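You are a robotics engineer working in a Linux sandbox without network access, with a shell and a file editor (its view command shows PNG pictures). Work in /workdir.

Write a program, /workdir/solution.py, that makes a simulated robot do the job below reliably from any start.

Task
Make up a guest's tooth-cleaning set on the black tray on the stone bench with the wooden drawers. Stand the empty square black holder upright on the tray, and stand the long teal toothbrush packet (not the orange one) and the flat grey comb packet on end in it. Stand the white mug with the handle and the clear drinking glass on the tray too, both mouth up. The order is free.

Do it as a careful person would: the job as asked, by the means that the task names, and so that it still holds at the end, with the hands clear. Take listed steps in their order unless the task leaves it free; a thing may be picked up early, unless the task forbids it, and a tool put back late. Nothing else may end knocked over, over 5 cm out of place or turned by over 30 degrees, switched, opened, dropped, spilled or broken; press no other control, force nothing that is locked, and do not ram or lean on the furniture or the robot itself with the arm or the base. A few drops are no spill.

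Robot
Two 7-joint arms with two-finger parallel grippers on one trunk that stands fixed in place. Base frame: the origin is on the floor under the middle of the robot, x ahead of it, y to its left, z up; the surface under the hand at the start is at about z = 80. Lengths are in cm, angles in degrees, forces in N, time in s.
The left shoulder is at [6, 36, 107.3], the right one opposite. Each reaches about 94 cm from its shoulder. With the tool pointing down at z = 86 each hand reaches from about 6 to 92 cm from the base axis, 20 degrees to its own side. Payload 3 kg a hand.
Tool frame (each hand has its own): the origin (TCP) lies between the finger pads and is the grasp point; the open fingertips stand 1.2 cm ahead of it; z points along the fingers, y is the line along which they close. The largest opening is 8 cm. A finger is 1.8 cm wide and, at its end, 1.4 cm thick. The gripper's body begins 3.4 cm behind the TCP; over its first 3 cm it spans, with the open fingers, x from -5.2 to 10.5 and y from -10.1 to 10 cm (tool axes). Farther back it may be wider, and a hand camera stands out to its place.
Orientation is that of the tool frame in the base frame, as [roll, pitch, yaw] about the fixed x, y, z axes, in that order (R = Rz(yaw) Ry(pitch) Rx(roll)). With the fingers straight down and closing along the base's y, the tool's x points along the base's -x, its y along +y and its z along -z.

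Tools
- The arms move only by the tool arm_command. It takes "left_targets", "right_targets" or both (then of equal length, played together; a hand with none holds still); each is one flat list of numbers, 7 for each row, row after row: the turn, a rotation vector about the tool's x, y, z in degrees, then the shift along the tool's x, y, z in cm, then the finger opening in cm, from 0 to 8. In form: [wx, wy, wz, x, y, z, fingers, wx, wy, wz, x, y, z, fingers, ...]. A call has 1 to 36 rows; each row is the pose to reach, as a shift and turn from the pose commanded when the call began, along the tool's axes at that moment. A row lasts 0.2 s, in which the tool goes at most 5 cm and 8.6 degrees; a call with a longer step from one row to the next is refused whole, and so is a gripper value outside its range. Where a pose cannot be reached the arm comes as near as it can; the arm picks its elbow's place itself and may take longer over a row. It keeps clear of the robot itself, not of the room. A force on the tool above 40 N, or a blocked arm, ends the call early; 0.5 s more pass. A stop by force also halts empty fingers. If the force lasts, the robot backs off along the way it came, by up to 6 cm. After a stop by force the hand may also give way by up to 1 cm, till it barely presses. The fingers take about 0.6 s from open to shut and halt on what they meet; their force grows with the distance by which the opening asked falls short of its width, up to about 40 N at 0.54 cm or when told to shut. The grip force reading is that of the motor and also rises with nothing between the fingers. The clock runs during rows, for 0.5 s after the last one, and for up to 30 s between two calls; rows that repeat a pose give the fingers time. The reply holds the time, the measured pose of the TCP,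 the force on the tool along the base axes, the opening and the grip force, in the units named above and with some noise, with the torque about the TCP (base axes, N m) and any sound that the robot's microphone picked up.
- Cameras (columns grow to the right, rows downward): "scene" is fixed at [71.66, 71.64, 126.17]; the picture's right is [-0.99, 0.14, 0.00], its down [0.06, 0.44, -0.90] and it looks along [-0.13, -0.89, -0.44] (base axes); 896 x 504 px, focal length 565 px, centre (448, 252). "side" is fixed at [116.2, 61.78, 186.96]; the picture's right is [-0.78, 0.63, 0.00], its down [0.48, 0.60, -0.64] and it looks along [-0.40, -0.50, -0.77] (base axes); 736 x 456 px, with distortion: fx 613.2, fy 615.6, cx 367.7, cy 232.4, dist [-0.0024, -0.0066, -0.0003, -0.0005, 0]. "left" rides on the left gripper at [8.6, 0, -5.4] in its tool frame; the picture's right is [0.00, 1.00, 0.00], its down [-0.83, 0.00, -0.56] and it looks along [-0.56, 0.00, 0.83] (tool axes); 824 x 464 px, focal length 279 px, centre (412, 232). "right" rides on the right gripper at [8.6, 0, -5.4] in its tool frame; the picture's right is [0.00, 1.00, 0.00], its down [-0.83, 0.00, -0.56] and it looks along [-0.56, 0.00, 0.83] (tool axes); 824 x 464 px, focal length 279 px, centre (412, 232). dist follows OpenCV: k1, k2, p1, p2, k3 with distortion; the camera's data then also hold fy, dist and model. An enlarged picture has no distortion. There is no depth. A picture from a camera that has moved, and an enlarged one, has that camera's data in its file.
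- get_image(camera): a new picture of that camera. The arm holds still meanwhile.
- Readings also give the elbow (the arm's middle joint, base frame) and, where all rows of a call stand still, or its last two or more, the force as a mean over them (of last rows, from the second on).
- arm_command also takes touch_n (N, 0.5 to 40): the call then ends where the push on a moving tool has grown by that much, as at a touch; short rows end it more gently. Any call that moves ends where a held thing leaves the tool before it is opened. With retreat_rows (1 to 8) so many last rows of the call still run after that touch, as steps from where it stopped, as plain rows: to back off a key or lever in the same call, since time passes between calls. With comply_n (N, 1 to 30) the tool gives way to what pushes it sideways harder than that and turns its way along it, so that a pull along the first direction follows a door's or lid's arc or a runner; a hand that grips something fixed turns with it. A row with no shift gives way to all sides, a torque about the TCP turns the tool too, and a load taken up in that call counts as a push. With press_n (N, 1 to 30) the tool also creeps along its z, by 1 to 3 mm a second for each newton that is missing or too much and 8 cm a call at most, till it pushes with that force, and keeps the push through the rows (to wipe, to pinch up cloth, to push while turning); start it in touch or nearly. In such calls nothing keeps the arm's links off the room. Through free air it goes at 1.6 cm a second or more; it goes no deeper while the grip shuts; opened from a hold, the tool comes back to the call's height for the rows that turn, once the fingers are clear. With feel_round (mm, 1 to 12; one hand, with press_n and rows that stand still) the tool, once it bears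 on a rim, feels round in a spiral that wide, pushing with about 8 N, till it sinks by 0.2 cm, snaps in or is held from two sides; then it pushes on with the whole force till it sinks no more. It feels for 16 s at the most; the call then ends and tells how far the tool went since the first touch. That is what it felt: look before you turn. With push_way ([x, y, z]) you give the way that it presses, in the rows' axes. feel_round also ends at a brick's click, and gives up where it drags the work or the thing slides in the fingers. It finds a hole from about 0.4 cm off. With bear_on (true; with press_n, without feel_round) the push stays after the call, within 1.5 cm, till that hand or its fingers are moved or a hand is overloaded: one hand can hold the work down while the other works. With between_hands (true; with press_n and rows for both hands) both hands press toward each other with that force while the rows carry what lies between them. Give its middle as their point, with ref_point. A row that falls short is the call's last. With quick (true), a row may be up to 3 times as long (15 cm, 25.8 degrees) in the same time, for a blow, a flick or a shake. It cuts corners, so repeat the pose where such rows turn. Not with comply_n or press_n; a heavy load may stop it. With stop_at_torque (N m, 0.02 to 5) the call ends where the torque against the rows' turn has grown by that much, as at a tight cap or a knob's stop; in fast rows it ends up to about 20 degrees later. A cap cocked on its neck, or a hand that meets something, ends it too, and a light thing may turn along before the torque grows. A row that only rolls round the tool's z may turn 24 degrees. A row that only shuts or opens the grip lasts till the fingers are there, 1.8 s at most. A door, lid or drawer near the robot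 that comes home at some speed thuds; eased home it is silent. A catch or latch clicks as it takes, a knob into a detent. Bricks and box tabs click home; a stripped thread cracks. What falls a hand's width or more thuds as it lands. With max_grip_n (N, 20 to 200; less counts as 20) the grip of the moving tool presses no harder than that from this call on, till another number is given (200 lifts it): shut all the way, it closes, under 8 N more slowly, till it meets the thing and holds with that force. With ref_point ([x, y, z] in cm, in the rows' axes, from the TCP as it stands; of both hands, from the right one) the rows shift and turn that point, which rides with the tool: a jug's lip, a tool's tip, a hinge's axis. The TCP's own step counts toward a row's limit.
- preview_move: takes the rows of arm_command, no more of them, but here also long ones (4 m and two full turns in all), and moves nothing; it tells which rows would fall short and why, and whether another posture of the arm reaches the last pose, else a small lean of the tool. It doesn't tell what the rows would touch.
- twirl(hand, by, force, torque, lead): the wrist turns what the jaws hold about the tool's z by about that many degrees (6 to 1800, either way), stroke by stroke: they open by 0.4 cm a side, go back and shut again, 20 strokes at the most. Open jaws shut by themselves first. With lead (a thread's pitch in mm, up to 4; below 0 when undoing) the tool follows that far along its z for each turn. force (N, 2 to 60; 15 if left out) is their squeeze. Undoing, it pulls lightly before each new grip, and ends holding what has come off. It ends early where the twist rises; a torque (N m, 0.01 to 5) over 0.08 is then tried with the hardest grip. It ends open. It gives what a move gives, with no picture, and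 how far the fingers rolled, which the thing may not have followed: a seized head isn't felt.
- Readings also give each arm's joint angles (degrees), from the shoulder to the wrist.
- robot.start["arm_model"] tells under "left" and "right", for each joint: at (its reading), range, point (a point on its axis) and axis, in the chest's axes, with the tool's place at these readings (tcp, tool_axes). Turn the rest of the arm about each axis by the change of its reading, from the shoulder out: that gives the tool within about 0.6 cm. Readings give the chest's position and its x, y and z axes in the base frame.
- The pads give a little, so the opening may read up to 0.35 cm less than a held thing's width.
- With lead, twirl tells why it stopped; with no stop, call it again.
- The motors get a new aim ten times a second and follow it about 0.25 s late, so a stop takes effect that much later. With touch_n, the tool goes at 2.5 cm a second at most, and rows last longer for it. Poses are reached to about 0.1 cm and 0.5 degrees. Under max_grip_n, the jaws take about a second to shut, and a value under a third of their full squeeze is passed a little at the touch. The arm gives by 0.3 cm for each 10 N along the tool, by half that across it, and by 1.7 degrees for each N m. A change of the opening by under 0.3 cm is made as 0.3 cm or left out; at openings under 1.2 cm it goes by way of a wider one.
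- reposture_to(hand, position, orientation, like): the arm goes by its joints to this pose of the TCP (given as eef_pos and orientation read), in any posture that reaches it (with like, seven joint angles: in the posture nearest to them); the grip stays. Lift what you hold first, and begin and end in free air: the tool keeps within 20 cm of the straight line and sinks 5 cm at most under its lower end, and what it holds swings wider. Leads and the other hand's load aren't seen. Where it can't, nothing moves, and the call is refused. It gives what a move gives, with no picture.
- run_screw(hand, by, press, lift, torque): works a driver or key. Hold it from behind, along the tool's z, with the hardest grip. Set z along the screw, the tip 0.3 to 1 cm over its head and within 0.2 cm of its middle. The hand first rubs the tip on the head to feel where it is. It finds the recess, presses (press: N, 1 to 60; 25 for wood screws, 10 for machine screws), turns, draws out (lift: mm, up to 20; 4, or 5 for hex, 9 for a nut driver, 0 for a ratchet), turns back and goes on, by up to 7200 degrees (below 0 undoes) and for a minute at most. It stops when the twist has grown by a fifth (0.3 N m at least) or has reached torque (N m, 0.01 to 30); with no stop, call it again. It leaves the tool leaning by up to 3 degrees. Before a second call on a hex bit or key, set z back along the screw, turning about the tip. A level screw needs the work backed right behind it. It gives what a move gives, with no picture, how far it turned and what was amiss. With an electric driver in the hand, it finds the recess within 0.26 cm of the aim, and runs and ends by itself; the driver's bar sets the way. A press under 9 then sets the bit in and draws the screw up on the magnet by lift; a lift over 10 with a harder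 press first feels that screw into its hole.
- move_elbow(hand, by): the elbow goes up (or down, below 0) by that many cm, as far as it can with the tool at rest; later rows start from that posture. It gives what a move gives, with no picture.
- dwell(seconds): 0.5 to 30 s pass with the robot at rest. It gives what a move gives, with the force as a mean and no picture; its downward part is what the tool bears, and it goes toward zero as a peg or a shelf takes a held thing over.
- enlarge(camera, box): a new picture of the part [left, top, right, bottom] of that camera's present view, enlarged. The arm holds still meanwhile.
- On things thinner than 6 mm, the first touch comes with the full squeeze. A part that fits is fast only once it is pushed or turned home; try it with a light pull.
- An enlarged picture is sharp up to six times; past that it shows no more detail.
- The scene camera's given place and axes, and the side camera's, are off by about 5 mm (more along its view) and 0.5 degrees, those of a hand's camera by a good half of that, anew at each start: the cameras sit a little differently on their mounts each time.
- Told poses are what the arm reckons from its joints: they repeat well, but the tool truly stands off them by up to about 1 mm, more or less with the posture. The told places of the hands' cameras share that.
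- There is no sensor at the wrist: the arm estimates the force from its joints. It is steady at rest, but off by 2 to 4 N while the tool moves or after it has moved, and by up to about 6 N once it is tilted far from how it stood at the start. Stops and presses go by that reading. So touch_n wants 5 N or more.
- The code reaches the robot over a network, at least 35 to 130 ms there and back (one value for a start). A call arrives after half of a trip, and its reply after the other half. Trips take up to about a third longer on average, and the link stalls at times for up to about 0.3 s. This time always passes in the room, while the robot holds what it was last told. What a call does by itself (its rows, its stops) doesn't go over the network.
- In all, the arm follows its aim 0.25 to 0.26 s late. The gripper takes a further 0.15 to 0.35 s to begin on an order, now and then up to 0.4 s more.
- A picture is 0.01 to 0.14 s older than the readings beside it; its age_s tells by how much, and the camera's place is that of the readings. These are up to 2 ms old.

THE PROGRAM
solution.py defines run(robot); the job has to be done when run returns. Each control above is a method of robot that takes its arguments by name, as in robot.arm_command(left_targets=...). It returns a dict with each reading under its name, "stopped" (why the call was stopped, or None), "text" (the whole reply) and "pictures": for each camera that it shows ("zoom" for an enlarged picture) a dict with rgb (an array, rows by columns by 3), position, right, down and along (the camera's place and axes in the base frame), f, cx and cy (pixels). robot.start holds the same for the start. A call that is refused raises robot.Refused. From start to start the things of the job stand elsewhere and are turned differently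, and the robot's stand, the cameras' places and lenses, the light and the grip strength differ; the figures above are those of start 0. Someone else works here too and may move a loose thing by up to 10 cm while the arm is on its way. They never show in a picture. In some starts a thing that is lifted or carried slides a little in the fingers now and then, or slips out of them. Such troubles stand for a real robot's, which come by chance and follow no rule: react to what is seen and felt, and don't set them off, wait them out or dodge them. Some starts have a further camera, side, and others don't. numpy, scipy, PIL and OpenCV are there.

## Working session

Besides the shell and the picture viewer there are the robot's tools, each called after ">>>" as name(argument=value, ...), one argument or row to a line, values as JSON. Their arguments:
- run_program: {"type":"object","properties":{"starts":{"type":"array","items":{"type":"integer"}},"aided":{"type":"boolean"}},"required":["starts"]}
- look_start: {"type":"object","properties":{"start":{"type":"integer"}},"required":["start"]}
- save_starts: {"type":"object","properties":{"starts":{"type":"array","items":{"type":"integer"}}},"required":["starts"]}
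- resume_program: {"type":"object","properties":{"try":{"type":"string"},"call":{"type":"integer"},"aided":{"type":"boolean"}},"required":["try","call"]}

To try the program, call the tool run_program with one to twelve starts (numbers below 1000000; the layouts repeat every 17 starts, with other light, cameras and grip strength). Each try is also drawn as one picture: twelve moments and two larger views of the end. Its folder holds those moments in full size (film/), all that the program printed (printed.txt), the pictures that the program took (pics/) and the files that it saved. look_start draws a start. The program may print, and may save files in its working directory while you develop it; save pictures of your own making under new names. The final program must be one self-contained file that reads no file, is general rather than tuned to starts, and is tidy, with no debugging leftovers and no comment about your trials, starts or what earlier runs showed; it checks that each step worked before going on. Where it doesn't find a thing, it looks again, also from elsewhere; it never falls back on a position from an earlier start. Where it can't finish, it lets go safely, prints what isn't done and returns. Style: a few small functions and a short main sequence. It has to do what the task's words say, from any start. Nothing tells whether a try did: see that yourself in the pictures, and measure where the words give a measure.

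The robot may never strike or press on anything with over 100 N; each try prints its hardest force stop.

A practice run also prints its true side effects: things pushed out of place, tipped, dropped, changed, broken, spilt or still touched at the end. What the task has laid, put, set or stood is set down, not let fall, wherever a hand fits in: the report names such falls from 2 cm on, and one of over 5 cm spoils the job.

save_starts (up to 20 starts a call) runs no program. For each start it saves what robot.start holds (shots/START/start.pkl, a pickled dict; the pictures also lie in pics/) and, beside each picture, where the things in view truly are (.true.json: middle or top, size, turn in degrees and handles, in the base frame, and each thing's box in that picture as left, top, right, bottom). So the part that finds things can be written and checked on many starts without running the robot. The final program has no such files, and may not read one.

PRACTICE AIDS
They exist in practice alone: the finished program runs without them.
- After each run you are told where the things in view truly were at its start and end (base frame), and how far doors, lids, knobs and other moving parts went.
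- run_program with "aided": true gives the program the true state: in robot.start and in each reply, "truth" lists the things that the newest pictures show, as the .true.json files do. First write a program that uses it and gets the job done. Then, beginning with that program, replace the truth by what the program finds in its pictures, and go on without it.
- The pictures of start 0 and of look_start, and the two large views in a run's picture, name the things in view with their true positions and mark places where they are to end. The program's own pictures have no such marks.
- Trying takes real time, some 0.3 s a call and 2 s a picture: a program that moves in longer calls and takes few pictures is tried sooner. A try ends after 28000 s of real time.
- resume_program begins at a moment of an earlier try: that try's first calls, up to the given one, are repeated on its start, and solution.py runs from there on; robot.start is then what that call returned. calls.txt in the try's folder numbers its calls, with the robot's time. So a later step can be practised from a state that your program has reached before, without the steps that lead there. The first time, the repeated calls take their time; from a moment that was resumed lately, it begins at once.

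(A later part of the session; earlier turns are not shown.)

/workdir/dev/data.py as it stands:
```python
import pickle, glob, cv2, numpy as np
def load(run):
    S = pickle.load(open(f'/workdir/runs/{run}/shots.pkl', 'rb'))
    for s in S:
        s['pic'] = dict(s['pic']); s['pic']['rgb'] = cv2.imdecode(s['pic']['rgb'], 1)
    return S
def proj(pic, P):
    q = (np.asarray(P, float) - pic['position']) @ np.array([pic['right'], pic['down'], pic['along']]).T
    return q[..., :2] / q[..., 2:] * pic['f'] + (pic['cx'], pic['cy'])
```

```bash
cd /workdir/dev; cat p2a_vision.py
```

```text
# ---------------------------------------------------------------- seeing

def edge(start, end, count, seen_from=(0, 0, 0), radius=0.0):
    """Samples of a straight edge, or of a tube's outline: point, direction, the side it shows on, radius."""
    points = np.linspace(start, end, 2 * count + 1)[1::2]
    return [(*point, *np.subtract(end, start), *seen_from, radius) for point in points]


def cup_outline(name):
    top, rim, foot = SIZE[name][2] / 2, (SIZE[name][0] - WALL[name]) / 2, SIZE[name][0] / 2 - 0.3
    rows = []
    for side, (c, s) in product((1, -1), heading(np.arange(0, 360, 20))):
        rows += [(rim * c, rim * s, top, -s, c, 0, 0, 0, 0, side * WALL[name] * 0.45)]
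        rows += [(foot * c, foot * s, 0.4 - top, -s, c, 0, *np.array([c, s, 0]) * (name == 'mug'), 0)] * (side > 0)
    for side in (1, -1):
        rows += edge((0, 0, -top), (0, 0, 0), 4, radius=side * (foot + 0.1))
        rows += edge((0, 0, 0), (0, 0, top), 4, radius=side * (foot + 0.25))
        for c, s in heading(np.arange(-100, 101, 25)) if name == 'mug' else []:
            x, z = 5.3 + 1.85 * c, 0.8 + 2.6 * s
            rows += [(x, 0, z, -1.85 * s, 0, 2.6 * c, top - z, 0, x - rim, side * 0.62)]
    return rows


def box_outline(name):
    length, width, height = SIZE[name]
    top = 0 if name in PACKETS else height / 2
    width = width - 0.45 if name == 'toothbrush' else width
    corners, rows = np.array([(1, -1), (1, 1), (-1, 1), (-1, -1)]) * (length / 2, width / 2), []
    for a, b in zip(corners, np.roll(corners, -1, 0)):
        rows += edge((*a, top), (*b, top), 12 if name == 'tray' else 8)
        if name == 'holder':
            rows += edge((*a, 0.25 - top), (*b, 0.25 - top), 4, (*(a + b), 0)) + edge((*a, -top), (*a, top), 4, (*a, 4))
    return rows


def pads_outline():
    """The open fingers' black pads, in the tool frame."""
    corners = np.array([(0.87, 4.25, 0.89), (0.87, 5.02, 0.89), (0.87, 5.02, -0.6),
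                        (0.87, 4.9, -0.6), (-0.87, 4.9, -0.64), (-0.87, 4.2, -0.64)])
    return [row for side, i in product((1, -1), (0, 1, 3, 4)) for row in edge(*corners[i:i + 2] * (1, side, 1), 8)]


def model(name, standing=False):
    """A thing's outline, points inside it and its colour; of a standing packet the part above the holder."""
    outline = np.array(cup_outline(name) if name in CUPS else box_outline(name))
    outline[:, 3:6] /= norm(outline[:, 3:6])[:, None]
    core = grid(np.linspace(-0.42, 0.42, 5), [-0.25, 0.25], [-0.25, 0.25]) * SIZE[name]
    if not standing:
        return Model(outline, core, COLOUR.get(name))
    rim, (colour, tolerance) = SIZE['holder'][2] - SIZE[name][0] / 2, COLOUR[name]
    return Model(outline[outline[:, 0] > rim], core[core[:, 0] > rim], (colour, np.maximum(tolerance, 0.16)))


class View:
    """A picture of a hand's camera, as edge directions and as colours relative to the bench's."""

    def __init__(self, picture, hand):
        self.origin = picture['position'] + hand.axes @ hand.camera_shift
        self.axes = np.array([picture[key] for key in ('right', 'down', 'along')]).T
        self.focal, self.centre = picture['f'], picture['cx'] + 1j * picture['cy']
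        tone = cv2.GaussianBlur(np.log(picture['rgb'].astype(np.float32) + 8), (0, 0), 0.8)
        slope = ((cv2.Sobel(tone, -1, 1, 0) + 1j * cv2.Sobel(tone, -1, 0, 1)) ** 2).sum(-1)
        strength = abs(slope) + 1e-9
        crest = cv2.morphologyEx(strength, cv2.MORPH_TOPHAT, np.ones((7, 7)))
        edges = slope / strength * crest / (cv2.dilate(strength, np.ones((5, 5))) + 6 * np.median(strength))
        self.edges = {blur: ndimage.gaussian_filter(edges, blur) * np.hypot(1, blur) for blur in set(BLURS)}
        self.open = np.zeros(tone.shape[:2], np.uint8)
        self.open[1:int(picture['cy'] + 0.75 * self.focal), 1:-1] = 1
        finger = np.vstack([grid([-1.0, 1.0], [-0.1, 1.5], [1.1]), grid([-1.4, 1.4], [0.6, 3.2], [-3.4])])
        for side in (1, -1):
            corners = self.project(to_base(hand.pose, (finger + (0, hand.width / 2, 0)) * (1, side, 1)))
            cv2.fillConvexPoly(self.open, cv2.convexHull(columns(corners.real, corners.imag).astype(np.int32)), 0)
        bench, shown = self.sample(tone, self.project(grid(np.arange(58, 85), np.arange(-50, 50), [BENCH])))
        bench = bench[shown * bench[:, 1] >= np.median(bench[shown > 0, 1])] if shown.any() else tone[0]
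        red, green, blue = np.moveaxis(tone - np.median(bench, 0), -1, 0)
        self.colours = cv2.GaussianBlur(np.dstack([green, green - red, blue - green]), (0, 0), 1.5)

    def pixels(self, rays):
        return self.centre + self.focal * (rays[..., 0] + 1j * rays[..., 1]) / np.maximum(rays[..., 2], 0.1)

    def project(self, points):
        return self.pixels((points - self.origin) @ self.axes)

    def sample(self, image, pixels):
        rows = np.clip(pixels.imag + 0.5, 0, len(image) - 1).astype(int)
        cols = np.clip(pixels.real + 0.5, 0, image.shape[1] - 1).astype(int)
        return image[rows, cols], self.open[rows, cols]

    def edge_fit(self, outline, places, blur):
        """How well the picture's edges run along the outline at these places, and how much of it shows."""
        turn = np.swapaxes(axes(places), -1, -2) @ self.axes
        rays, along = outline[:, :3] @ turn + (places[..., None, :3] - self.origin) @ self.axes, outline[:, 3:6] @ turn
        facing = ((outline[:, 6:9] @ turn) * rays).sum(-1) <= 0
        aside, radius = np.cross(along, rays), outline[:, 9]
        rays += aside * (radius / np.sqrt(np.maximum(norm(aside) ** 2 - radius ** 2, 1)))[..., None]
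        pixels = self.pixels(rays)
        direction = self.pixels(rays + 0.001 * along) - pixels + 1e-9
        found, shown = self.sample(self.edges[blur], pixels)
        agreement = -(found * direction.conj() / direction).real
        return np.array([(agreement * shown * facing).mean(-1), (shown * facing).mean(-1)])

    def colour_fit(self, points, colour, tolerance):
        seen, shown = self.sample(self.colours, self.project(points))
        likeness = 1 / (1 + norm((seen - colour) / tolerance) ** 4)
        return np.array([(likeness * shown).mean(-1), shown.mean(-1)])

    def bare(self, points):
        """Where the plain top of the bench shows."""
        busy, _ = self.sample(cv2.GaussianBlur(abs(self.edges[1]), (0, 0), 4), self.project(points))
        return (self.colour_fit(points[..., None, :], *COLOUR['bench'])[0] > 0.5) & (busy < 0.06)


def pooled(fits):
    total, shown = sum(fits)
    return total / (shown + 0.15)


def colour_match(views, thing, places):
    if thing.colour is None:
        return np.ones(places.shape[:-1])
    points = to_base(places, thing.core)
    return pooled(view.colour_fit(points, *thing.colour) for view in views)


def match(views, thing, places, blur):
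    edges = pooled(view.edge_fit(thing.outline, places, blur) for view in views)
    return edges * (0.25 + 0.75 * colour_match(views, thing, places))


def refine(views, thing, places, spread):
    """Climb from each place to the best match near it; returns the places and their matches."""
    for blur, scale in zip(BLURS, (1, 0.6, 0.4, 0.25, 0.15, 0.1, 0.05)):
        trials = places[:, None] + RNG.normal(size=(len(places), 40, 6)) * spread * scale
        trials[:, 0] = places
        scores = match(views, thing, trials, blur)
        places = trials[range(len(places)), scores.argmax(1)]
    return places, scores.max(1)


def likeliest(views, thing, places, apart=2.5):
    """A few of the places, well apart, that match best at a coarse look."""
    places = places[np.argsort(-colour_match(views, thing, places))[:4000]]
    scores, chosen = match(views, thing, places, BLURS[0]), []
    for _ in range(6):
        chosen.append(places[scores.argmax()])
        scores[norm(places[:, :3] - chosen[-1][:3]) < apart] = -1
    return np.array(chosen)


def handle_yaws(views, places):
    """Which way the handle of a mug at each place points; a handle that should show and doesn't counts against."""
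    outline, yaws = model('mug').outline, np.arange(0, 360, 6)
    turns = places[:, None] * (1, 1, 1, 0, 0, 0) + grid([0], [0], [0], yaws, [0], [0])
    agreement, shown = sum(view.edge_fit(outline[outline[:, 0] > 4.5], turns, 1) for view in views)
    return yaws[(agreement - 0.08 * shown).argmax(1)]


def camera_shift(hand, picture):
    """How far the camera sits from its told place, judging by where it sees the open fingers."""
    view, pads = View(picture, hand), Model(np.array(pads_outline()), None, None)
    view.open[:] = 1
    tool = np.r_[hand.pose[:4], 180 - hand.pose[4], 0]
    places = likeliest([view], pads, tool + grid(*[np.arange(-0.9, 1, 0.15)] * 3, [0], [0], [0]), apart=0.25)
    places, scores = refine([view], pads, places, np.array([0.12, 0.12, 0.12, 0, 0, 0]))
    return (tool - places[scores.argmax()])[:3] @ hand.axes


def tip_at(name, slant):
    """Where in the tool frame the far end of a packet is that hangs in the fingers at that slant."""
    along, across = np.moveaxis((SIZE[name][0] - END_GRIP) * heading(slant), -1, 0)
    return columns(-along, 0, across + 1.3 - SIZE[name][2] / 2)


def hanging_slant(view, hand, name):
    """The held packet's slant, from where it ends against the black holder under it; or None."""
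    slants = END_TILT + np.arange(-12, 26, 0.25)
    strips = tip_at(name, slants)[:, None] + grid([0], np.linspace(-0.35, 0.35, 15), [-0.35]) * SIZE[name]
    colours, _ = view.sample(view.colours, view.project(to_base(hand.pose, strips)))
    signal = colours @ ((0, 2, 0) if name == 'toothbrush' else (1, 0, 0))
    steps = [(signal[i + 2:i + 12].min(0) - signal[i - 5:i - 1].max(0)).mean() for i in range(5, len(slants) - 12)]
    return slants[5 + np.argmax(steps)] if max(steps) > 0.3 else None
```

```bash
cd /workdir/dev; cat p2b_scene.py
```

```text
# ---------------------------------------------------------------- what stands where

def spread(name):
    """How far a thing's place is varied when it is fitted to the pictures."""
    return np.array([0.8, 0.8, 0, {'glass': 0, 'holder': 10}.get(name, 4), 0, 0])


def outside(name, place, points):
    """How far the points are from the thing, seen from above; negative inside it."""
    local = turned(points[..., :2] - place[:2], -place[3])
    if name in CUPS:
        handle = norm(np.maximum(abs(local - (5.6, 0)) - (1.4, 0), 0)) - 0.7
        return np.minimum(norm(local) - SIZE[name][0] / 2, handle if name == 'mug' else np.inf)
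    beyond = abs(local) - np.array(SIZE[name][:2]) / 2
    return norm(np.maximum(beyond, 0)) + np.minimum(beyond.max(-1), 0)


class Scene:
    """The things' places and the free parts of the bench, as the hands' cameras have shown them."""

    cells = grid(np.arange(40, 112), np.arange(-80, 60), [BENCH]).reshape(72, 140, 3)

    def __init__(self, hands):
        self.hands, self.places, self.standing, self.slots, self.attempts = hands, {}, set(), {}, Counter()

    def survey(self, view=None):
        """Look over the bench, from further stations too if something is missing."""
        hand, known, views = self.hands['right'], self.places, [view] if view else []
        self.hands['left'].park()
        hand.opening = 8.0
        for stations in STATIONS:
            for station in stations:
                hand.travel(station)
                views.append(hand.look())
            self.find_all(views, known)
            if len(self.places) == len(SIZE):
                break

    def find_all(self, views, known):
        bare = ndimage.binary_opening(np.any([view.bare(self.cells) for view in views], 0), np.ones((3, 3)))
        self.front = self.cells[np.argmax(bare.sum(1) > 25), 0, 0] - 1
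        self.end = self.cells[0, np.argmax(bare.sum(0) > 8), 1] - 1
        self.places, self.standing = {}, set()
        for names in ('tray',), VESSELS, ('toothbrush',), ('comb',):
            options = [self.candidates(views, name, known.get(name)) + [(None, FOUND)] for name in names]
            chosen = max((choice for choice in product(*options)
                          if all(a is None or b is None or norm(a[:2] - b[:2]) > 6 for (a, _), (b, _) in combinations(choice, 2))),
                         key=lambda choice: sum(score for _, score in choice))
            self.places.update((name, place) for name, (place, _) in zip(names, chosen) if place is not None)
        self.standing = {name for name in PACKETS if name in self.places and self.places[name][4]}
        other = ~bare & np.all([outside(name, place, self.cells) > 2.5 for name, place in self.places.items()], 0)
        self.to_other = ndimage.distance_transform_edt(~other) - 0.5
        self.to_back_row = ndimage.distance_transform_edt(~(other & (self.cells[..., 0] > self.front + 27))) - 0.5

    def settled(self, name, x, y, yaw):
        """Places of a thing that rests on the bench or, where the tray is, on that."""
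        over_tray = name != 'tray' and 'tray' in self.places and outside('tray', self.places['tray'], columns(x, y)) < 0
        return resting(name, x, y, yaw, TRAY_FLOOR * over_tray)

    def candidates(self, views, name, before):
        """Where the thing may be, each place with its match; the place where it was has a head start."""
        thing, step = model(name), 1 if name in CUPS else 1.5
        yaws = np.arange(0, 180, {'mug': 180, 'glass': 180, 'holder': 15}.get(name, 6))
        area = grid(np.arange(self.front + 1, self.front + 34, step), np.arange(self.end + 1, 45, step), yaws)
        places = likeliest(views, thing, self.settled(name, *area.T))
        if before is not None:
            places = np.vstack([places, self.settled(name, *before[[0, 1, 3]])])
        places, scores = refine(views, thing, places, spread(name))
        if name == 'mug':
            places[:, 3] = handle_yaws(views, places)
        if name == 'holder':
            places = np.vstack([places, places + (0, 0, 0, 90, 0, 0)])
        places, scores = refine(views, thing, places, spread(name) / 2)
        if before is not None:
            places[:, 3] = before[3] + wrap(places[:, 3] - before[3], 360 if name == 'mug' else 180)
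            scores += 0.07 * (norm(places[:, :2] - before[:2]) < 2)
        return list(zip(places, scores)) + (self.in_holder(views, name) if name in PACKETS and 'holder' in self.places else [])

    def in_holder(self, views, name):
        """The places, with their matches, at which the packet may be standing in the holder."""
        holder, length = self.places['holder'], SIZE[name][0]
        thing = model(name, standing=True)
        foot, aside, yaw, pitch, spin = grid(np.arange(-3, 4, 1.5), [-1.5, 0, 1.5], [0, 90], np.arange(-35, 36, 5), [-12, -6, 0, 6, 12]).T
        places = columns(*(holder[:2] + turned(columns(foot, aside), holder[3] + yaw)).T,
                         holder[2] - SIZE['holder'][2] / 2 + WALL['holder'], holder[3] + yaw, pitch - 90, spin)
        places[:, :3] += length / 2 * axes(places)[..., 0]
        places = likeliest(views, thing, places, apart=1.5)
        for scale in (1, 0.5):
            places, scores = refine(views, thing, places, np.array([0.6, 0.6, 0.2, 8, 3, 3]) * scale)
        at_rim = to_base(places, [[SIZE['holder'][2] - length / 2, 0, 0]])[:, 0]
        return [(place, score) for place, score, out in zip(places, scores, outside('holder', holder, at_rim)) if out < 0.3]

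    def seen_again(self, view, name, doubt=0.04):
        """The thing's place in this view, or None if it matches better elsewhere by more than the doubt."""
        thing, before = model(name), self.places[name]
        shifts = np.arange(-12, 12.1, 1.5)
        around = before + grid(shifts, shifts, [0], np.arange(-3, 4) * 2 * spread(name)[3], [0], [0])
        free = norm(around[:, :2] - before[:2]) > 2
        for other in set(self.places) - {name, 'tray'} if name != 'tray' else ():
            free &= outside(other, self.places[other], around) > 0
        _, elsewhere = refine([view], thing, likeliest([view], thing, around[free]), spread(name) * 0.6)
        places, scores = refine([view], thing, np.array([before] * 4), spread(name) * 0.4)
        self.dbg = (scores.max(), elsewhere.max())
        return places[scores.argmax()] if scores.max() > elsewhere.max() - doubt else None

    def on_tray(self, name):
        if name not in self.places or 'tray' not in self.places:
            return False
        base = to_base(self.places[name], footprint(name))
        return outside('tray', self.places['tray'], base[norm(base[:, :2] - self.places[name][:2]) < 6]).max() < -0.4

    def left_to_do(self):
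        return [name for name in VESSELS if not self.on_tray(name)] + [name for name in PACKETS if name not in self.standing]

    def off_slot(self, name):
        tray = self.places['tray']
        return norm(tray[:2] + turned(self.slots[name], tray[3]) - self.places[name][:2]) > 1.5

    def variety(self, name, shape):
        """Chance terms for merits, so that a thing which has taken several attempts is tried another way."""
        return RNG.normal(size=shape) * 0.5 * max(0, self.attempts[name] - 1)

    def distances(self, points, skip):
        """For each thing, how far the points are from it and how high it reaches."""
        for name, place in self.places.items():
            if name in self.standing:
                yield norm(points[..., :2] - place[:2]) - 4, BENCH + SIZE[name][0] + 1
            elif name != skip:
                yield outside(name, place, points), place[2] + SIZE[name][2] / 2

    def look_up(self, table, points):
        return ndimage.map_coordinates(table, np.moveaxis(points[..., :2] - self.cells[0, 0, :2], -1, 0), order=1, mode='nearest')

    def gap(self, points, skip):
        """The least room between each set of points and the things, the back row and the walls."""
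        obstacles = [*self.distances(points, skip), (self.look_up(self.to_back_row, points), BENCH + 9)]
        gaps = [np.maximum(distance, 2 * (points[..., 2] - top)) for distance, top in obstacles]
        return np.min(gaps + [self.front + 45 - points[..., 0], points[..., 1] - self.end + 11], 0).min(-1)

    def bare_room(self, points, skip):
        """How much bare bench lies round each set of points."""
        return np.min([distance for distance, _ in self.distances(points, skip)] + [self.look_up(self.to_other, points)], 0).min(-1)
```

```bash
cd /workdir/dev; cat p3_plan.py; cat p9_debug.py
```

```text
# ---------------------------------------------------------------- planning

def wall_grasps(scene, name):
    """Poses that pinch a vessel's wall from above, each with a merit."""
    place, (length, width, height) = scene.places[name], SIZE[name]
    around = {'holder': np.arange(0, 360, 90), 'mug': np.arange(45, 316, 15), 'glass': np.arange(0, 360, 15)}[name]
    around, flip, tilt = grid(around, np.arange(-810, 811, 180), [0, 12, -12, 24, -24, 36, -36]).T
    radius = np.where(around % 180 == 0, length, width) / 2 - WALL[name] / 2
    x, y = (place[:2] + radius[:, None] * heading(place[3] + around)).T
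    slant = np.radians(abs(tilt))
    depth = np.minimum(1.4, 3.4 / np.cos(slant) - 4.3 * np.tan(slant) - 0.4)
    poses = columns(x, y, place[2] + height / 2 - depth, place[3] + around + flip, tilt)
    return poses, -abs(tilt) / 10


def edge_grasps(place, name, offsets, tilt):
    """Poses that take a flat packet by its long edges, low or, beside a thinner thing, high up."""
    height = SIZE[name][2]
    offset, flip, lift = grid(offsets, np.arange(-720, 721, 180), [0.15, 0.7] if height > 1 else [0.15]).T
    x, y = (place[:2] + offset[:, None] * heading(place[3] + flip)).T
    tip = 1.2 * np.cos(np.radians(tilt)) + 0.9 * np.sin(np.radians(tilt))
    poses = columns(x, y, place[2] - height / 2 + lift + tip, place[3] + flip, tilt)
    return poses, -abs(offset) / 8 - lift


def opening_for(name):
    return SIZE[name][1] + 1.6 if name in PACKETS else PINCH_OPENING


def pose_merit(scene, name, side, poses):
    """Room and reach that the open hand has at these poses; minus infinity where they are too little."""
    body = scene.gap(to_base(poses, hand_points()), name)
    tips = scene.gap(to_base(poses, hand_points(opening_for(name))), name)
    reach = np.minimum(spare_reach(side, poses), spare_reach(side, raised(poses, 9)))
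    merit = np.minimum(body, 3) / 2 + np.minimum(tips, 1.2) * 2 + np.minimum(reach, 3) / 3 - abs(poses[..., 3]) / 200
    return np.where((body > 0.6) & (tips > 0.2) & (reach > 0), merit + scene.variety(name, merit.shape), -np.inf)


def best_first(options, merits, count):
    order = np.argsort(-merits)[:count]
    return options[order[np.isfinite(merits[order])]], merits[order[np.isfinite(merits[order])]]


def find_route(scene, name, side, grasp, start, goal, height):
    """The shortest clear way, as places of the thing, at that height over the bench; or None."""
    count = 300
    ends = np.array([start, goal])
    ends[:, 2] = BENCH + height + SIZE[name][2] / 2
    share = np.sort(RNG.uniform(size=(count, 2, 1)), axis=1)
    detour = RNG.normal(size=(count, 2, 6)) * np.linspace(0, 1, count)[:, None, None] * (12, 12, 0, 30, 0, 0)
    ways = np.tile(ends[[0, 0, 1, 1]], (count, 1, 1))
    ways[:, 1:3] = ends[0] + share * (ends[1] - ends[0]) + detour
    places = sampled(ways, 12)
    poses = carried(grasp, start, places)
    room = scene.gap(np.concatenate([to_base(places, footprint(name)), to_base(poses, hand_points())], -2), name)
    from_ends = norm((places[..., None, :4] - ends[:, :4]) * (1, 1, 0, 0.1))
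    wanted = np.minimum(2.0, (room[0, [0, -1]] - 0.3 + 0.15 * from_ends).min(-1))
    over_bench = places[..., 0] >= min(scene.front + 6, *ends[:, 0]) - 0.01
    clear = ((room >= wanted) & over_bench & (spare_reach(side, poses) > -0.5)).all(1)
    lengths = norm(np.diff(ways[..., :4], axis=1) * (1, 1, 0, 0.1)).sum(1)
    return ways[clear][lengths[clear].argmin()] if clear.any() else None


def plan_carry(scene, name, side, goals, goal_merits, height):
    """A grasp, a goal and the way between them for that hand; or None."""
    start = scene.places[name]
    span = SIZE[name][0] / 2 - 2
    grasps, merits = wall_grasps(scene, name) if name in VESSELS else edge_grasps(start, name, np.linspace(-span, span, 13), 0)
    grasps, merits = best_first(grasps, merits + pose_merit(scene, name, side, grasps), 80)
    if not len(grasps) or not len(goals):
        return None
    period = 360 if name == 'mug' else 180
    goals = np.concatenate([goals + (0, 0, 0, turn, 0, 0) for turn in np.arange(-720, 721, period)])
    merit = np.resize(goal_merits, len(goals)) - abs(goals[:, 3] - start[3]) / 90
    goals, merit = best_first(goals, merit, 120)
    merit = merit + merits[:, None] + pose_merit(scene, name, side, carried(grasps[:, None], start, goals))
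    pairs, _ = best_first(grid(range(len(grasps)), range(len(goals))).astype(int), merit.ravel(), 30)
    for i, j in pairs[::6]:
        way = find_route(scene, name, side, grasps[i], start, goals[j], height)
        if way is not None:
            return grasps[i], way, goals[j]
    return None


def tip_poses(tip, targets):
    """Hand poses that bring a held packet's tip (tool frame) to targets (x, y, z, yaw, tilt)."""
    poses = np.array(targets, float)
    poses[..., :3] -= axes(poses) @ tip
    return poses


def insertion(scene, name, yaw, slant):
    """Hand poses that hold a packet upright: over the holder, inside it, by its wall, and on its floor.

    The first packet goes to the wall away from the hand and the second to the near one.
    """
    holder, upright = scene.places['holder'], slant - 90
    inside = SIZE['holder'][int(abs(wrap(yaw - holder[3], 180)) > 45)] / 2 - WALL['holder'] - SIZE[name][2] / 2
    side = 1 if scene.standing else -1
    middle, by_wall = holder[:2] + side * np.array([[inside - 1.6], [inside - 0.55]]) * heading(yaw)
    floor = holder[2] - SIZE['holder'][2] / 2 + WALL['holder']
    return tip_poses(tip_at(name, slant), [
        (*middle, floor + 11.5, yaw, upright), (*middle, floor + 6.5, yaw, upright),
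        (*by_wall, floor + 3, yaw, upright - side * LEAN), (*by_wall, floor, yaw, upright - side * LEAN)])


def arm_gap(scene, poses, skip):
    """Room round the gripper's body and the wrist behind it."""
    wrist = poses[..., :3] - 20.7 * axes(poses)[..., 2]
    inward = SHOULDER['right'] - wrist
    wrist = raised(wrist + 7 * inward / norm(inward)[..., None], -11)
    under_wrist = wrist[..., None, :] + grid([-5, 0, 5], [-5, 0, 5], [0])
    return scene.gap(np.concatenate([to_base(poses, hand_points()), under_wrist], -2), skip)


def insertion_merit(scene, name, yaw):
    poses = insertion(scene, name, yaw, END_TILT)
    reach, room = spare_reach('right', poses).min(), arm_gap(scene, poses, name).min()
    across = abs(wrap(yaw - scene.places['holder'][3], 180)) > 45
    return min(reach, 4) / 2 + min(room, 3) + across - abs(yaw - 120) / 30 if reach > -0.5 and room > 0 else -np.inf


def insertion_yaw(scene):
    """From which side of the holder the right hand comes with the packets."""
    yaws = 120 + wrap(scene.places['holder'][3] - 120, 90) + np.array([0, -90, 90])
    return max(yaws, key=lambda yaw: insertion_merit(scene, 'toothbrush', yaw))


def plan_standing(scene, name, place):
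    """A grasp at the packet's end, the way to swing it upright and the way on to the holder; or None.

    It is swung upright over a bare spot from which the hand's camera sees the holder.
    """
    length, holder, yaw = SIZE[name][0], scene.places['holder'], insertion_yaw(scene)
    grasps, merits = edge_grasps(place, name, [END_GRIP - length / 2], END_TILT)
    merits = merits + pose_merit(scene, name, 'right', grasps) - abs(grasps[:, 3] - yaw) / 60
    away, bearing, askew = grid([14, 19, 24, 29], np.arange(50, 171, 15), [0, 30]).T
    spots = columns(*(holder[:2] + away[:, None] * heading(bearing)).T, BENCH + 3, bearing + askew, END_TILT - 90)
    bare = scene.bare_room(spots[:, None, :3], name)
    spot_merits = np.minimum(bare, 10) - abs(away - 20) / 5 - abs(spots[:, 3] - yaw) / 15 + scene.variety(name, len(spots))
    spots, spot_merits = spots[bare > 3], spot_merits[bare > 3]
    entry = insertion(scene, name, yaw, END_TILT)[0] + np.r_[3 * heading(yaw), 0, 0, 0]
    for grasp in best_first(grasps, merits, 3 if len(spots) else 0)[0]:
        end = np.r_[place[:2] + length / 2 * heading(grasp[3]), place[2]]
        tip = (end - grasp[:3]) @ axes(grasp)
        swings = tip_poses(tip, lines(np.r_[raised(end, 3), grasp[3:]], spots, 12))
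        approaches = lines(raised(swings[:, -1], entry[2] - swings[0, -1, 2]), entry, 6)
        packet = to_base(swings, np.linspace(0, 1, 5)[:, None] * tip) - (0, 0, 1)
        room = np.minimum(scene.gap(packet, name) - 2, arm_gap(scene, swings, name)).min(1)
        reach = spare_reach('right', np.hstack([swings, approaches])).min(1)
        merit = spot_merits + np.minimum(room, 2) + np.minimum(reach, 3) - norm(spots[:, :2] - end[:2]) / 20
        for i in best_first(np.arange(len(spots)), np.where((room > 0.3) & (reach > -0.5), merit, -np.inf), 1)[0]:
            return grasp, swings[i], approaches[i]
    return None


def relay_spots(scene, name):
    """Bare places on the bench from which the right hand can do the rest, with their merits."""
    start = scene.places[name]
    yaws = np.arange(0, 180, 30) if name in PACKETS else [start[3]]
    spots = resting(name, *grid(np.arange(6, 30, 2) + scene.front, np.arange(-30, 24, 2), yaws).T)
    room = scene.bare_room(to_base(spots, footprint(name)), name)
    far = np.maximum(norm(spots[:, :2] - SHOULDER['right'][:2]) - 70, 0)
    merits = np.minimum(room, 7) / 2 - far / 4 - norm(spots[:, :2] - start[:2]) / 40
    spots, merits = best_first(spots, np.where((room > 2.5) & (norm(spots[:, :2] - start[:2]) > 3), merits, -np.inf), 150)
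    if name in PACKETS:
        usable = list(islice((i for i, spot in enumerate(spots) if plan_standing(scene, name, spot)), 10))
        return spots[usable], merits[usable]
    return spots[:30], merits[:30]


def choose_slots(scene):
    """Zigzag places on the tray (in its frame): the holder nearest to the packets, no cup over the edge."""
    tray = scene.places['tray']

    def merit(slots):
        xy = tray[:2] + turned(slots, tray[3])
        return xy[0, 1] - 0.5 * xy[0, 0] - 3 * max(0, scene.front + 3 - xy[:, 0].min())

    slots = max((SLOTS * mirror for mirror in product((1, -1), repeat=2)), key=merit)
    nearer, farther = sorted(CUPS, key=lambda cup: norm(scene.places.get(cup, tray)[:2] - tray[:2]))
    return {nearer: slots[2], farther: slots[1], 'holder': slots[0]}


def slot_goals(scene, name):
    """The vessel's slot with every turn that keeps it inside the tray and off the others' slots."""
    tray = scene.places['tray']
    yaws = np.arange(0, 360, 10)
    goals = resting(name, *(tray[:2] + turned(scene.slots[name], tray[3])), yaws, TRAY_FLOOR)
    rim = turned(to_base(goals, footprint(name))[..., :2] - tray[:2], -tray[3])
    inside = (np.array(SIZE['tray'][:2]) / 2 - 1 - abs(rim)).min((1, 2))
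    others = np.array([slot for other, slot in scene.slots.items() if other != name])
    apart = norm(rim[:, :, None] - others).min((1, 2)) - 4.5
    merits = np.minimum(inside, 1.2) * 3 + np.minimum(apart, 2)
    if name == 'holder':
        merits -= abs(wrap(yaws - 30, 180)) / 40 + abs(wrap(yaws - 30, 90)) / 20
    return best_first(goals, np.where((inside > 0.3) & (apart > 0.5), merits, -np.inf), len(goals))


# ---------------------------------------------------------------- the steps

def take(scene, hand, name, grasp):
    """Come down on the thing, watching that it stays where it was, and shut the fingers on it."""
    hand.opening = opening_for(name)
    place = scene.seen_again(hand.look(), name) if hand.travel(raised(grasp, 9 if name in VESSELS else 12)) else None
    if place is None:
        return False
    grasp, scene.places[name] = carried(grasp, scene.places[name], place), place
    if not hand.move(raised(grasp, 4.5)) or scene.seen_again(hand.look(), name) is None or hand.lower(grasp) > 0.5:
        return False
    hand.grip(0)
    return hand.holding() and abs(hand.width - (WALL[name] if name in VESSELS else SIZE[name][1])) < 0.6


def put_back(hand, poses):
    """Take what the hand still holds back along the poses and set it down at the first."""
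    if hand.holding():
        hand.move(*poses[max(1, norm(poses - hand.pose).argmin()):0:-1], step=2.0, turn=5)
    if hand.holding():
        hand.lower(poses[0])


def let_go(hand, name):
    hand.grip(opening_for(name) - 0.4 if name in VESSELS else opening_for(name))
    hand.move(raised(hand.pose, 4), step=1.5)


def carry(scene, hand, name, grasp, way, goal):
    """Pick the thing up, carry it low along the way and set it down at the goal."""
    if take(scene, hand, name, grasp):
        grasp, start = hand.pose, scene.places[name]
        way[0, [0, 1, 3]] = start[[0, 1, 3]]
        poses = carried(grasp, start, way)
        arrived = hand.move(poses[0], step=1.0) and hand.move(*poses[1:], step=2.0, turn=5)
        if arrived and outside('tray', scene.places['tray'], goal) < 0:
            arrived = scene.seen_again(hand.look(), 'tray', doubt=0.12) is not None
        if arrived and hand.lower(raised(carried(grasp, start, goal), -0.2)) < 3.2:
            scene.places[name] = goal
        else:
            put_back(hand, np.vstack([grasp, sampled(poses, 4)]))
    let_go(hand, name)


def insert(scene, hand, name):
    """Lower the hanging packet into the holder, allowing for how it has turned in the fingers."""
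    yaw, slant = insertion_yaw(scene), END_TILT
    for _ in range(4):
        if not hand.holding() or not hand.move(insertion(scene, name, yaw, slant)[0], step=2.0):
            return False
        seen = hanging_slant(hand.look(), hand, name)
        if seen is not None and abs(seen - slant) < 2:
            over, inside, leaning, down = insertion(scene, name, yaw, seen)
            if hand.move(over) and hand.lower(inside, step=0.5) < 0.6:
                hand.move(leaning, step=0.3, turn=1.5, touch_n=8)
                if hand.lower(raised(down, -0.3)) < 3:
                    return True
            hand.move(raised(hand.pose, over[2] - hand.pose[2]), step=1.5)
        slant = END_TILT if seen is None else seen
    return False


def stand_packet(scene, hand, name, grasp, swing, approach):
    """Take the packet by one end, swing it upright and stand it in the holder; gives a view of it there."""
    if take(scene, hand, name, grasp):
        poses = np.vstack([hand.pose, raised(hand.pose, 3), swing[1:], approach])
        if (hand.move(poses[1], step=1.0) and hand.move(*swing[1:], step=3.0)
                and scene.seen_again(hand.look(), 'holder', doubt=0.08) is not None
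                and hand.move(*approach, step=3.0) and insert(scene, hand, name)):
            hand.grip(opening_for(name))
            hand.move(hand.pose - np.r_[6 * hand.axes[:, 2], 0, 0], step=1.5)
            return hand.look()
        put_back(hand, poses)
    let_go(hand, name)
    return None


def plan_step(scene, hands, names):
    """A step that finishes one of these things or brings it nearer, as a function and its arguments."""
    for height, name in product(CARRY_HEIGHTS, [name for name in names if name in scene.places]):
        if name in PACKETS:
            plan = plan_standing(scene, name, scene.places[name])
        else:
            plan = plan_carry(scene, name, 'right', *slot_goals(scene, name), height)
        if plan:
            return stand_packet if name in PACKETS else carry, hands['right'], name, plan
        spots = relay_spots(scene, name)
        for side in ('left', 'right'):
            plan = plan_carry(scene, name, side, *spots, height)
            if plan:
                return carry, hands[side], name, plan
    return None


def next_step(scene, hands):
    """The vessels come first, each to its slot so that there is room for all; then the packets."""
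    left, step = scene.left_to_do(), None
    if 'tray' in scene.places and set(left) & set(VESSELS):
        scene.slots = scene.slots or choose_slots(scene)
        step = plan_step(scene, hands, [name for name in scene.slots if name in left or scene.off_slot(name)])
    if not step and 'holder' not in left:
        step = plan_step(scene, hands, [name for name in left if name in PACKETS])
    return step


def make_up_set(scene, hands):
    scene.survey()
    for _ in range(MOST_STEPS):
        step = next_step(scene, hands)
        if not step:
            break
        action, hand, name, plan = step
        scene.attempts[name] += 1
        hands['left' if hand.side == 'right' else 'right'].park()
        scene.survey(action(scene, hand, name, *plan))


def run(robot):
    hands = {side: Hand(robot, side) for side in SHOULDER}
    scene = Scene(hands)
    try:
        make_up_set(scene, hands)
        for hand in hands.values():
            hand.park()
    except robot.Refused as reason:
        print('A move was refused:', reason)
        for hand in hands.values():
            if hand.holding():
                hand.lower(np.r_[hand.pose[:2], BENCH, hand.pose[3:]])
                let_go(hand, 'comb')
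    print('Not done: ' + ', '.join(scene.left_to_do()) if scene.left_to_do() else 'The set is made up.')

import pickle, time
NAMES = {'amenity holder': 'holder', 'amenity tray': 'tray', 'toothbrush packet': 'toothbrush', 'comb packet': 'comb', 'tooth mug': 'mug', 'tumbler': 'glass'}
LOG = open('log.txt', 'w'); SHOTS = []; TRUE = {}; RAW = {}; TAG = ['']; FRESH = set()
np.set_printoptions(precision=2, suppress=True, linewidth=200)
def log(*a): print(*a, file=LOG, flush=True)
def note(reply):
    seen = set()
    for t in reply.get('truth', []):
        n = NAMES.get(t['name'])
        if n and 'centre' in t:
            if n == 'toothbrush' and t['centre'][0] > 92: continue
            c, yaw = np.array(t['centre']), t['yaw']
            if n == 'mug': c[:2] -= 1.9 * heading(yaw)
            if n in ('tray', 'toothbrush', 'comb'): yaw += 90
            TRUE[n] = np.r_[c, yaw, 0, 0]; RAW[n] = t; seen.add(n)
    return seen
_move, _next, _take, _find, _again, _slant, _lower, _survey, _run, _cs = Hand.move, next_step, take, Scene.find_all, Scene.seen_again, hanging_slant, Hand.lower, Scene.survey, run, camera_shift
def _look(self):
    import sys
    r = self.robot.get_image(camera=self.side); seen = note(r); FRESH.update(seen)
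    pic = dict(r['pictures'][self.side]); pic['rgb'] = cv2.imencode('.png', pic['rgb'])[1]
    f = sys._getframe(1)
    SHOTS.append(dict(pic=pic, tag=f.f_code.co_name + ' ' + str(f.f_locals.get('name', '')), side=self.side, pose=self.pose, width=self.width, seen=seen, places=dict(TRUE), raw=dict(RAW), shift=self.camera_shift))
    return View(r['pictures'][self.side], self)
def _m(self, *way, **k):
    ok = _move(self, *way, **k)
    if not ok and 'as much as was asked' not in str(self.stopped): log('   move failed', self.side, self.pose.round(2), np.array(way[-1]).round(1), str(self.stopped)[:90], self.info)
    return ok
def _c(self, rows, **k):
    r = self.robot.arm_command(**{self.side + '_targets': np.ravel(rows).tolist()}, **k)
    self.time = r['time_s']
    self.info = [l[:150] for l in r['text'].split('\n') if not l.startswith(('left_', 'right_', 'chest', 'time')) and 'joints allow' not in l and 'stopped in' not in l]
    self.read(r)
def next_step(scene, hands):
    t = time.time(); m = _next(scene, hands)
    if m: log('STEP', m[0].__name__, m[1].side, m[2], 'grasp', m[3][0].round(1), 'goal', (m[3][2] if m[0] is carry else m[3][1][-1]).round(1)[:5], 'z', m[3][1].ravel()[2].round(1), f'{time.time()-t:.1f}s')
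    else: log('NO PLAN' if scene.left_to_do() else 'DONE', scene.left_to_do())
    return m
def take(scene, hand, name, grasp):
    ok = _take(scene, hand, name, grasp)
    log('   take', ok, hand.width, hand.time)
    return ok
def _f(self, views, known):
    t = time.time(); _find(self, views, known); o = []
    for n in SIZE:
        if n not in self.places: o.append(n[:2] + ' MISSING'); continue
        p = self.places[n]; th = model(n, True) if n in self.standing else model(n)
        s = f"{n[:2]}{'*' * (n in self.standing)} {match(views, th, p[None], 1)[0]:.2f}"
        if n in TRUE:
            d = norm(p[:2] - TRUE[n][:2]); e = abs(wrap(p[3] - TRUE[n][3], 360 if n == 'mug' else 180)) * (n != 'glass' and n not in self.standing)
            s += f" {d:.1f}/{e:.0f}" + (' BAD' if d > (2 if n in self.standing else 1) or e > 20 else '') + (f" tilt {RAW[n]['tilt']}" if RAW[n]['tilt'] > 2 else '')
        else: s += f" {p[[0, 1, 3]].round(1)}"
        o.append(s)
    log('survey', len(SHOTS), self.front, self.end, ' | '.join(o), f'{time.time()-t:.1f}s')
def _a(self, view, name, **k):
    p = _again(self, view, name, **k)
    log('   again', len(SHOTS) - 1, name, np.array(self.dbg), 'MOVED' if p is None else (p - TRUE[name])[:2] if name in TRUE else '')
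    return p
def hanging_slant(view, hand, name):
    s = _slant(view, hand, name); log('   slant', len(SHOTS) - 1, s, RAW.get(name, {}).get('tilt'), hand.pose[4].round(1)); return s
def _l(self, pose, **k):
    r = _lower(self, pose, **k); log('   lower', round(r, 2)); return r
def camera_shift(hand, picture):
    s = _cs(hand, picture); log('shift', hand.side, s); return s
def run(robot):
    try: _run(robot)
    finally: pickle.dump(SHOTS, open('shots.pkl', 'wb'))
Hand.move, Hand.command, Hand.look, Hand.lower, Scene.find_all, Scene.seen_again = _m, _c, _look, _l, _f, _a
```

```bash
cd /workdir; ls runs | tail -15; cut -c1-260 runs/015_start63/log.txt; echo; cut -c1-260 runs/015_start60/log.txt; cat dev/show.py dev/vis.py dev/ev_survey.py
```

```text
014_start52
014_start53
014_start54
015_start55
015_start56
015_start57
015_start58
015_start59
015_start60
015_start61
015_start62
015_start63
015_start64
015_start65
015_start66
shift left [-0.37  0.07 -0.17]
shift right [ 0.18  0.13 -0.18]
survey 5 53.0 -57.0 tr 0.33 0.4/0 | ho 0.26 0.3/0 | mu 0.26 0.3/1 | gl 0.40 0.2/0 | to 0.28 0.4/1 | co 0.24 0.3/1 12.4s
STEP carry right glass grasp [ 70.8 -15.8  87.8   0.    0. ] goal [ 75.4 -32.2  85.    0.    0. ] z 88.9 0.7s
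   again 5 glass [0.33 0.33] [-0.13 -0.12]
   again 6 glass [0.32 0.3 ] [-0.11 -0.01]
   lower -0.12
   take True 0.34 36.9
   move failed right [ 74.88 -33.38  92.26  -0.     0.5 ] [ 75.5 -35.9  92.3   0.    0.3] stopped in row 11 (right hand): the held thing left the tool; the commanded pose is now th []
survey 12 53.0 -57.0 tr 0.30 0.4/0 | ho 0.27 0.3/1 | mu 0.27 0.3/0 | gl MISSING | to 0.30 0.4/0 | co 0.21 0.5/0 6.3s
survey 16 53.0 -57.0 tr 0.29 0.2/1 | ho 0.29 0.2/0 | mu 0.27 0.3/0 | gl MISSING | to 0.30 0.4/0 | co 0.25 0.3/0 9.7s
STEP carry right mug grasp [ 74.   -2.5  88.1 -30.4   0. ] goal [ 65.4 -37.1  85.2 180.    0. ] z 89.0 1.0s
   again 16 mug [0.25 0.12] [-0.18 -0.13]
   again 17 mug [0.17 0.1 ] [-0.19 -0.07]
   lower 0.05
   take True 0.53 98.7
   again 18 tray [0.16 0.17] [-0.29 -0.15]
   lower 0.25
survey 24 53.0 -57.0 tr 0.26 0.2/0 | ho 0.30 0.2/0 | mu 0.27 0.2/0 | gl MISSING | to 0.30 0.4/0 | co 0.24 0.3/0 6.0s
survey 28 53.0 -57.0 tr 0.26 0.4/0 | ho 0.31 0.2/1 | mu 0.26 0.2/0 | gl MISSING | to 0.30 0.4/0 | co 0.25 0.3/0 38.4s
STEP carry right holder grasp [75.8  9.3 88.3 -0.9 24. ] goal [ 59.  -28.9  85.2 180.    0. ] z 89.1 0.3s
   again 28 holder [0.37 0.2 ] [0.03 0.  ]
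   again 29 holder [0.34 0.21] [ 0.29 -0.02]
   lower 0.05
   take True 0.29 170.7
   again 30 tray [0.14 0.15] [ 0.12 -0.24]
   lower 0.19
survey 36 53.0 -57.0 tr 0.26 0.2/0 | ho 0.25 0.2/1 | mu 0.19 0.3/1 | gl MISSING | to 0.35 0.4/1 | co 0.35 0.3/0 14.3s
survey 40 53.0 -57.0 tr 0.26 0.1/0 | ho 0.23 0.1/0 | mu 0.19 0.2/1 | gl MISSING | to 0.36 0.3/0 | co 0.32 0.3/0 22.4s
STEP stand_packet right toothbrush grasp [55.5 26.5 82.1 -0.8 14. ] goal [ 61.8  -8.9 103.3 110.  -76. ] z 85.1 0.0s
   again 40 toothbrush [0.32 0.28] [-0.07 -0.29]
   again 41 toothbrush [0.35 0.26] [-0.02 -0.22]
   lower -0.0
   take True 4.58 242.2
   again 42 holder [0.16 0.14] [-0.02 -0.12]
   slant 43 18.75 93 -75.9
   slant 44 18.5 88 -71.4
   lower 0.01
   lower 0.66
survey 51 53.0 -57.0 tr 0.23 0.2/0 | ho 0.19 0.2/0 | mu 0.15 0.2/1 | gl 0.18 0.8/0 tilt 14 | to* 0.32 0.1/0 tilt 86 | co 0.39 0.3/0 6.6s
STEP stand_packet right comb grasp [57.9 20.7 81.5  0.5 14. ] goal [ 61.8  -9.4  99.5 110.  -76. ] z 84.5 0.0s
   again 51 comb [0.38 0.24] [ 0.03 -0.03]
   again 52 comb [0.31 0.18] [-0.02  0.02]
   lower -0.09
   take True 3.48 305.1
   again 53 holder [0.12 0.09] [0.03 0.08]
   slant 54 14.75 90 -75.8
   lower 0.07
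   lower 0.49
survey 61 53.0 -57.0 tr 0.23 0.2/0 | ho 0.16 0.2/0 | mu 0.17 0.2/74 BAD | gl 0.16 0.9/0 tilt 14 | to* 0.24 0.4/0 tilt 86 | co* 0.28 0.1/0 tilt 96 6.2s
DONE []

shift left [-0.04  0.07  0.48]
shift right [ 0.57 -0.04 -0.45]
survey 5 53.0 -56.0 tr 0.41 0.3/0 | ho 0.26 0.2/1 | mu 0.31 0.2/1 | gl 0.38 0.2/0 | to 0.22 0.2/0 | co 0.27 2.7/0 BAD 11.3s
STEP carry right mug grasp [71.  -0.5 88.1  7.1  0. ] goal [ 59.1 -35.8  85.2 340.    0. ] z 89.0 1.3s
   again 5 mug [0.18 0.11] [ 0.   -0.03]
   again 6 mug [0.2  0.08] [-0.   -0.01]
   lower -0.02
   take True 0.58 35.2
   again 7 tray [0.35 0.24] [-0.16  0.13]
   lower 0.32
survey 13 53.0 -56.0 tr 0.35 0.3/0 | ho 0.30 0.2/0 | mu 0.32 0.1/1 | gl 0.39 0.2/0 | to 0.23 0.2/1 | co 0.27 2.7/0 BAD 5.4s
STEP carry right glass grasp [63.3  2.5 87.8  0.   0. ] goal [ 69.4 -31.5  85.    0.    0. ] z 88.9 0.8s
   again 13 glass [0.33 0.13] [0.02 0.17]
   again 14 glass [0.29 0.15] [-0.17 -0.02]
   lower -0.05
   take True 0.48 81.3
   again 15 tray [0.35 0.22] [-0.2   0.02]
   lower 0.41
survey 21 53.0 -56.0 tr 0.32 0.3/0 | ho 0.31 0.1/0 | mu 0.32 0.1/0 | gl 0.34 0.1/0 | to 0.23 0.2/1 | co 0.22 2.8/0 BAD 12.7s
STEP carry right holder grasp [70.1 10.1 88.3 88.5 12. ] goal [  67.1  -21.2   85.2 -150.     0. ] z 89.1 0.3s
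   again 21 holder [0.35 0.2 ] [ 0.2  -0.06]
   again 22 holder [0.31 0.12] [0.22 0.26]
   lower -0.08
   take True 0.27 130.4
   again 23 tray [0.12 0.08] [0.25 0.01]
   lower 0.21
survey 29 53.0 -56.0 tr 0.31 0.3/0 | ho 0.29 0.1/1 | mu 0.31 0.0/1 | gl 0.31 0.1/0 | to 0.30 0.1/0 | co 0.42 0.3/0 23.9s
STEP carry left toothbrush grasp [68.  29.1 81.4  0.4  0. ] goal [69.  -4.  80.7  0.   0. ] z 85.0 1.6s
   again 29 toothbrush [0.49 0.33] [ 0.64 -0.19]
   again 30 toothbrush [0.39 0.38] [ 1.39 -0.16]
   lower -0.04
   take True 4.62 183.7
   lower 0.8
survey 36 53.0 -56.0 tr 0.32 0.3/0 | ho 0.28 0.2/1 | mu 0.32 0.0/1 | gl 0.30 0.1/0 | to 0.47 0.1/0 | co 0.42 0.3/0 12.2s
STEP stand_packet right toothbrush grasp [59.5 -4.  81.5 -0.1 14. ] goal [ 64.7  -1.5 103.3 125.  -76. ] z 84.5 0.0s
   again 36 toothbrush [0.24 0.18] [-0.07 -0.17]
   again 37 toothbrush [0.23 0.21] [-0.01 -0.14]
   lower -0.06
   take True 4.62 238.3
   again 38 holder [0.23 0.22] [0.24 0.36]
   slant 39 13.5 90 -76.2
   lower -0.05
   lower 0.34
survey 46 53.0 -56.0 tr 0.26 0.2/0 | ho 0.23 0.2/1 | mu 0.29 0.0/0 | gl 0.25 0.1/0 | to* 0.32 0.3/0 tilt 88 | co 0.42 0.2/0 7.4s
STEP stand_packet right comb grasp [57.9 21.2 81.5  0.4 14. ] goal [ 59.5  -2.4  99.5 140.  -76. ] z 84.5 0.0s
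   again 46 comb [0.36 0.24] [-0.16  0.09]
   again 47 comb [0.28 0.13] [-0.01  0.09]
   lower 0.01
   take True 3.5 303.5
   again 48 holder [0.2  0.13] [0.18 0.16]
   slant 49 15.0 90 -75.9
   lower -0.05
   lower 0.28
survey 56 53.0 -56.0 tr 0.26 0.2/0 | ho 0.18 0.1/0 | mu 0.31 0.1/1 | gl 0.24 0.1/0 | to* 0.25 0.5/0 tilt 88 | co* 0.31 0.3/0 tilt 92 7.0s
DONE []
import sys,pickle,cv2,numpy as np
run=sys.argv[1]; idx=[int(i) for i in sys.argv[2:]]
S=pickle.load(open(f'/workdir/runs/{run}/shots.pkl','rb'))
if not idx:
    print([(i,s['tag']) for i,s in enumerate(S) if s['tag']!='survey']); sys.exit()
ims=[]
for i in idx:
    im=cv2.imdecode(S[i]['pic']['rgb'],1)[...,::-1].copy()
    im=cv2.resize(im,(800,450),interpolation=cv2.INTER_AREA)
    cv2.putText(im,f"{i} {S[i]['tag']}",(5,20),0,0.6,(0,255,255),1); ims.append(im)
while len(ims)%2: ims.append(ims[0]*0)
cv2.imwrite('/tmp/v.png',np.vstack([np.hstack(ims[i:i+2]) for i in range(0,len(ims),2)]))
import sys, os, time; sys.path.insert(0, '/workdir/dev')
from data import *
exec(''.join(open(f'/workdir/dev/{p}.py').read() + '\n' for p in ('p1_head', 'p2a_vision', 'p2b_scene')))
np.set_printoptions(precision=2, suppress=True, linewidth=200)
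class H:
    def __init__(s, shot, shift=np.zeros(3)): s.pose, s.width, s.axes, s.camera_shift = shot['pose'], shot['width'], axes(shot['pose']), shift
def view(shot, shift=None): return View(shot['pic'], H(shot, shot['shift'] if shift is None else shift))
def cal(S): return S[0]['shift'] if 'shift' in S[0] else camera_shift(H(S[0]), S[0]['pic'])
def runs(*pats): return sorted(os.path.basename(r) for p in pats for r in glob.glob('/workdir/runs/' + p + '*'))
def surveys(S, n=5):
    out = []
    for i, s in enumerate(S):
        if s['tag'].startswith('survey') and (i == 0 or not S[i - 1]['tag'].startswith('survey')):
            out.append(list(range(i - (i > 0 and S[i - 1]['tag'].startswith('stand') and S[i - 1]['pose'][4] < -50 and S[i-1]['width'] > SIZE[S[i-1]['tag'].split()[1]][1] + 1), i + n)))
    return out
exec(open('/workdir/dev/vis.py').read())
acc={}
for run in runs(*sys.argv[1:]):
    S=load(run); sc=Scene({})
    for k,g in enumerate(surveys(S)):
        V=[view(S[i]) for i in g]; last=S[g[-1]]; t=time.time()
        sc.find_all(V,sc.places); acc.setdefault('t',[]).append(time.time()-t)
        for name in SIZE:
            tr=last['places'][name]; standing=name in PACKETS and 30<last['raw'][name]['tilt']<150
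            if name not in sc.places: print(run,k,name,'MISSING',tr[:4],standing); continue
            p=sc.places[name]; d=norm(p[:2]-tr[:2]); e=abs(wrap(p[3]-tr[3],360 if name=='mug' else 180))*(name!='glass' and not standing)
            th=model(name,True) if name in sc.standing else model(name)
            score=match(V,th,p[None],1)[0]
            acc.setdefault(name+'*'*standing,[]).append((score,d,e))
            if d>.8+standing or e>15 or standing!=(name in sc.standing): print(run,k,name,round(score,2),p,tr[:4],standing)
print('t',np.mean(acc.pop('t')))
for key,v in acc.items():
    v=np.array(v); print(key,len(v),'score',np.percentile(v[:,0],[0,10,50]),'err',np.percentile(v[:,1],[50,90,100]),'yaw',np.percentile(v[:,2],[50,90,100]))
```

```bash
cd /workdir; ls runs/015_start63 runs/015_start63/film; python3 dev/show.py 015_start63 9 10 11 12 13 14; grep -n -i -E "40|force" runs/015_start60/calls.txt | head; head -5 runs/015_start60/calls.txt | cut -c1-250
```

```text
runs/015_start63:
calls.txt
film
film.png
log.txt
pics
printed.txt
shots.pkl
solution.py

runs/015_start63/film:
00_0s.png
01_20s.png
02_41s.png
03_68s.png
04_97s.png
05_117s.png
06_138s.png
07_172s.png
08_210s.png
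09_266s.png
10_315s.png
11_357s.png
40:40 82.9 s arm_command
140:140 312.8 s arm_command
1 3.2 s arm_command
2 6.0 s arm_command
3 6.1 s get_image
4 9.1 s arm_command
5 9.2 s get_image
```

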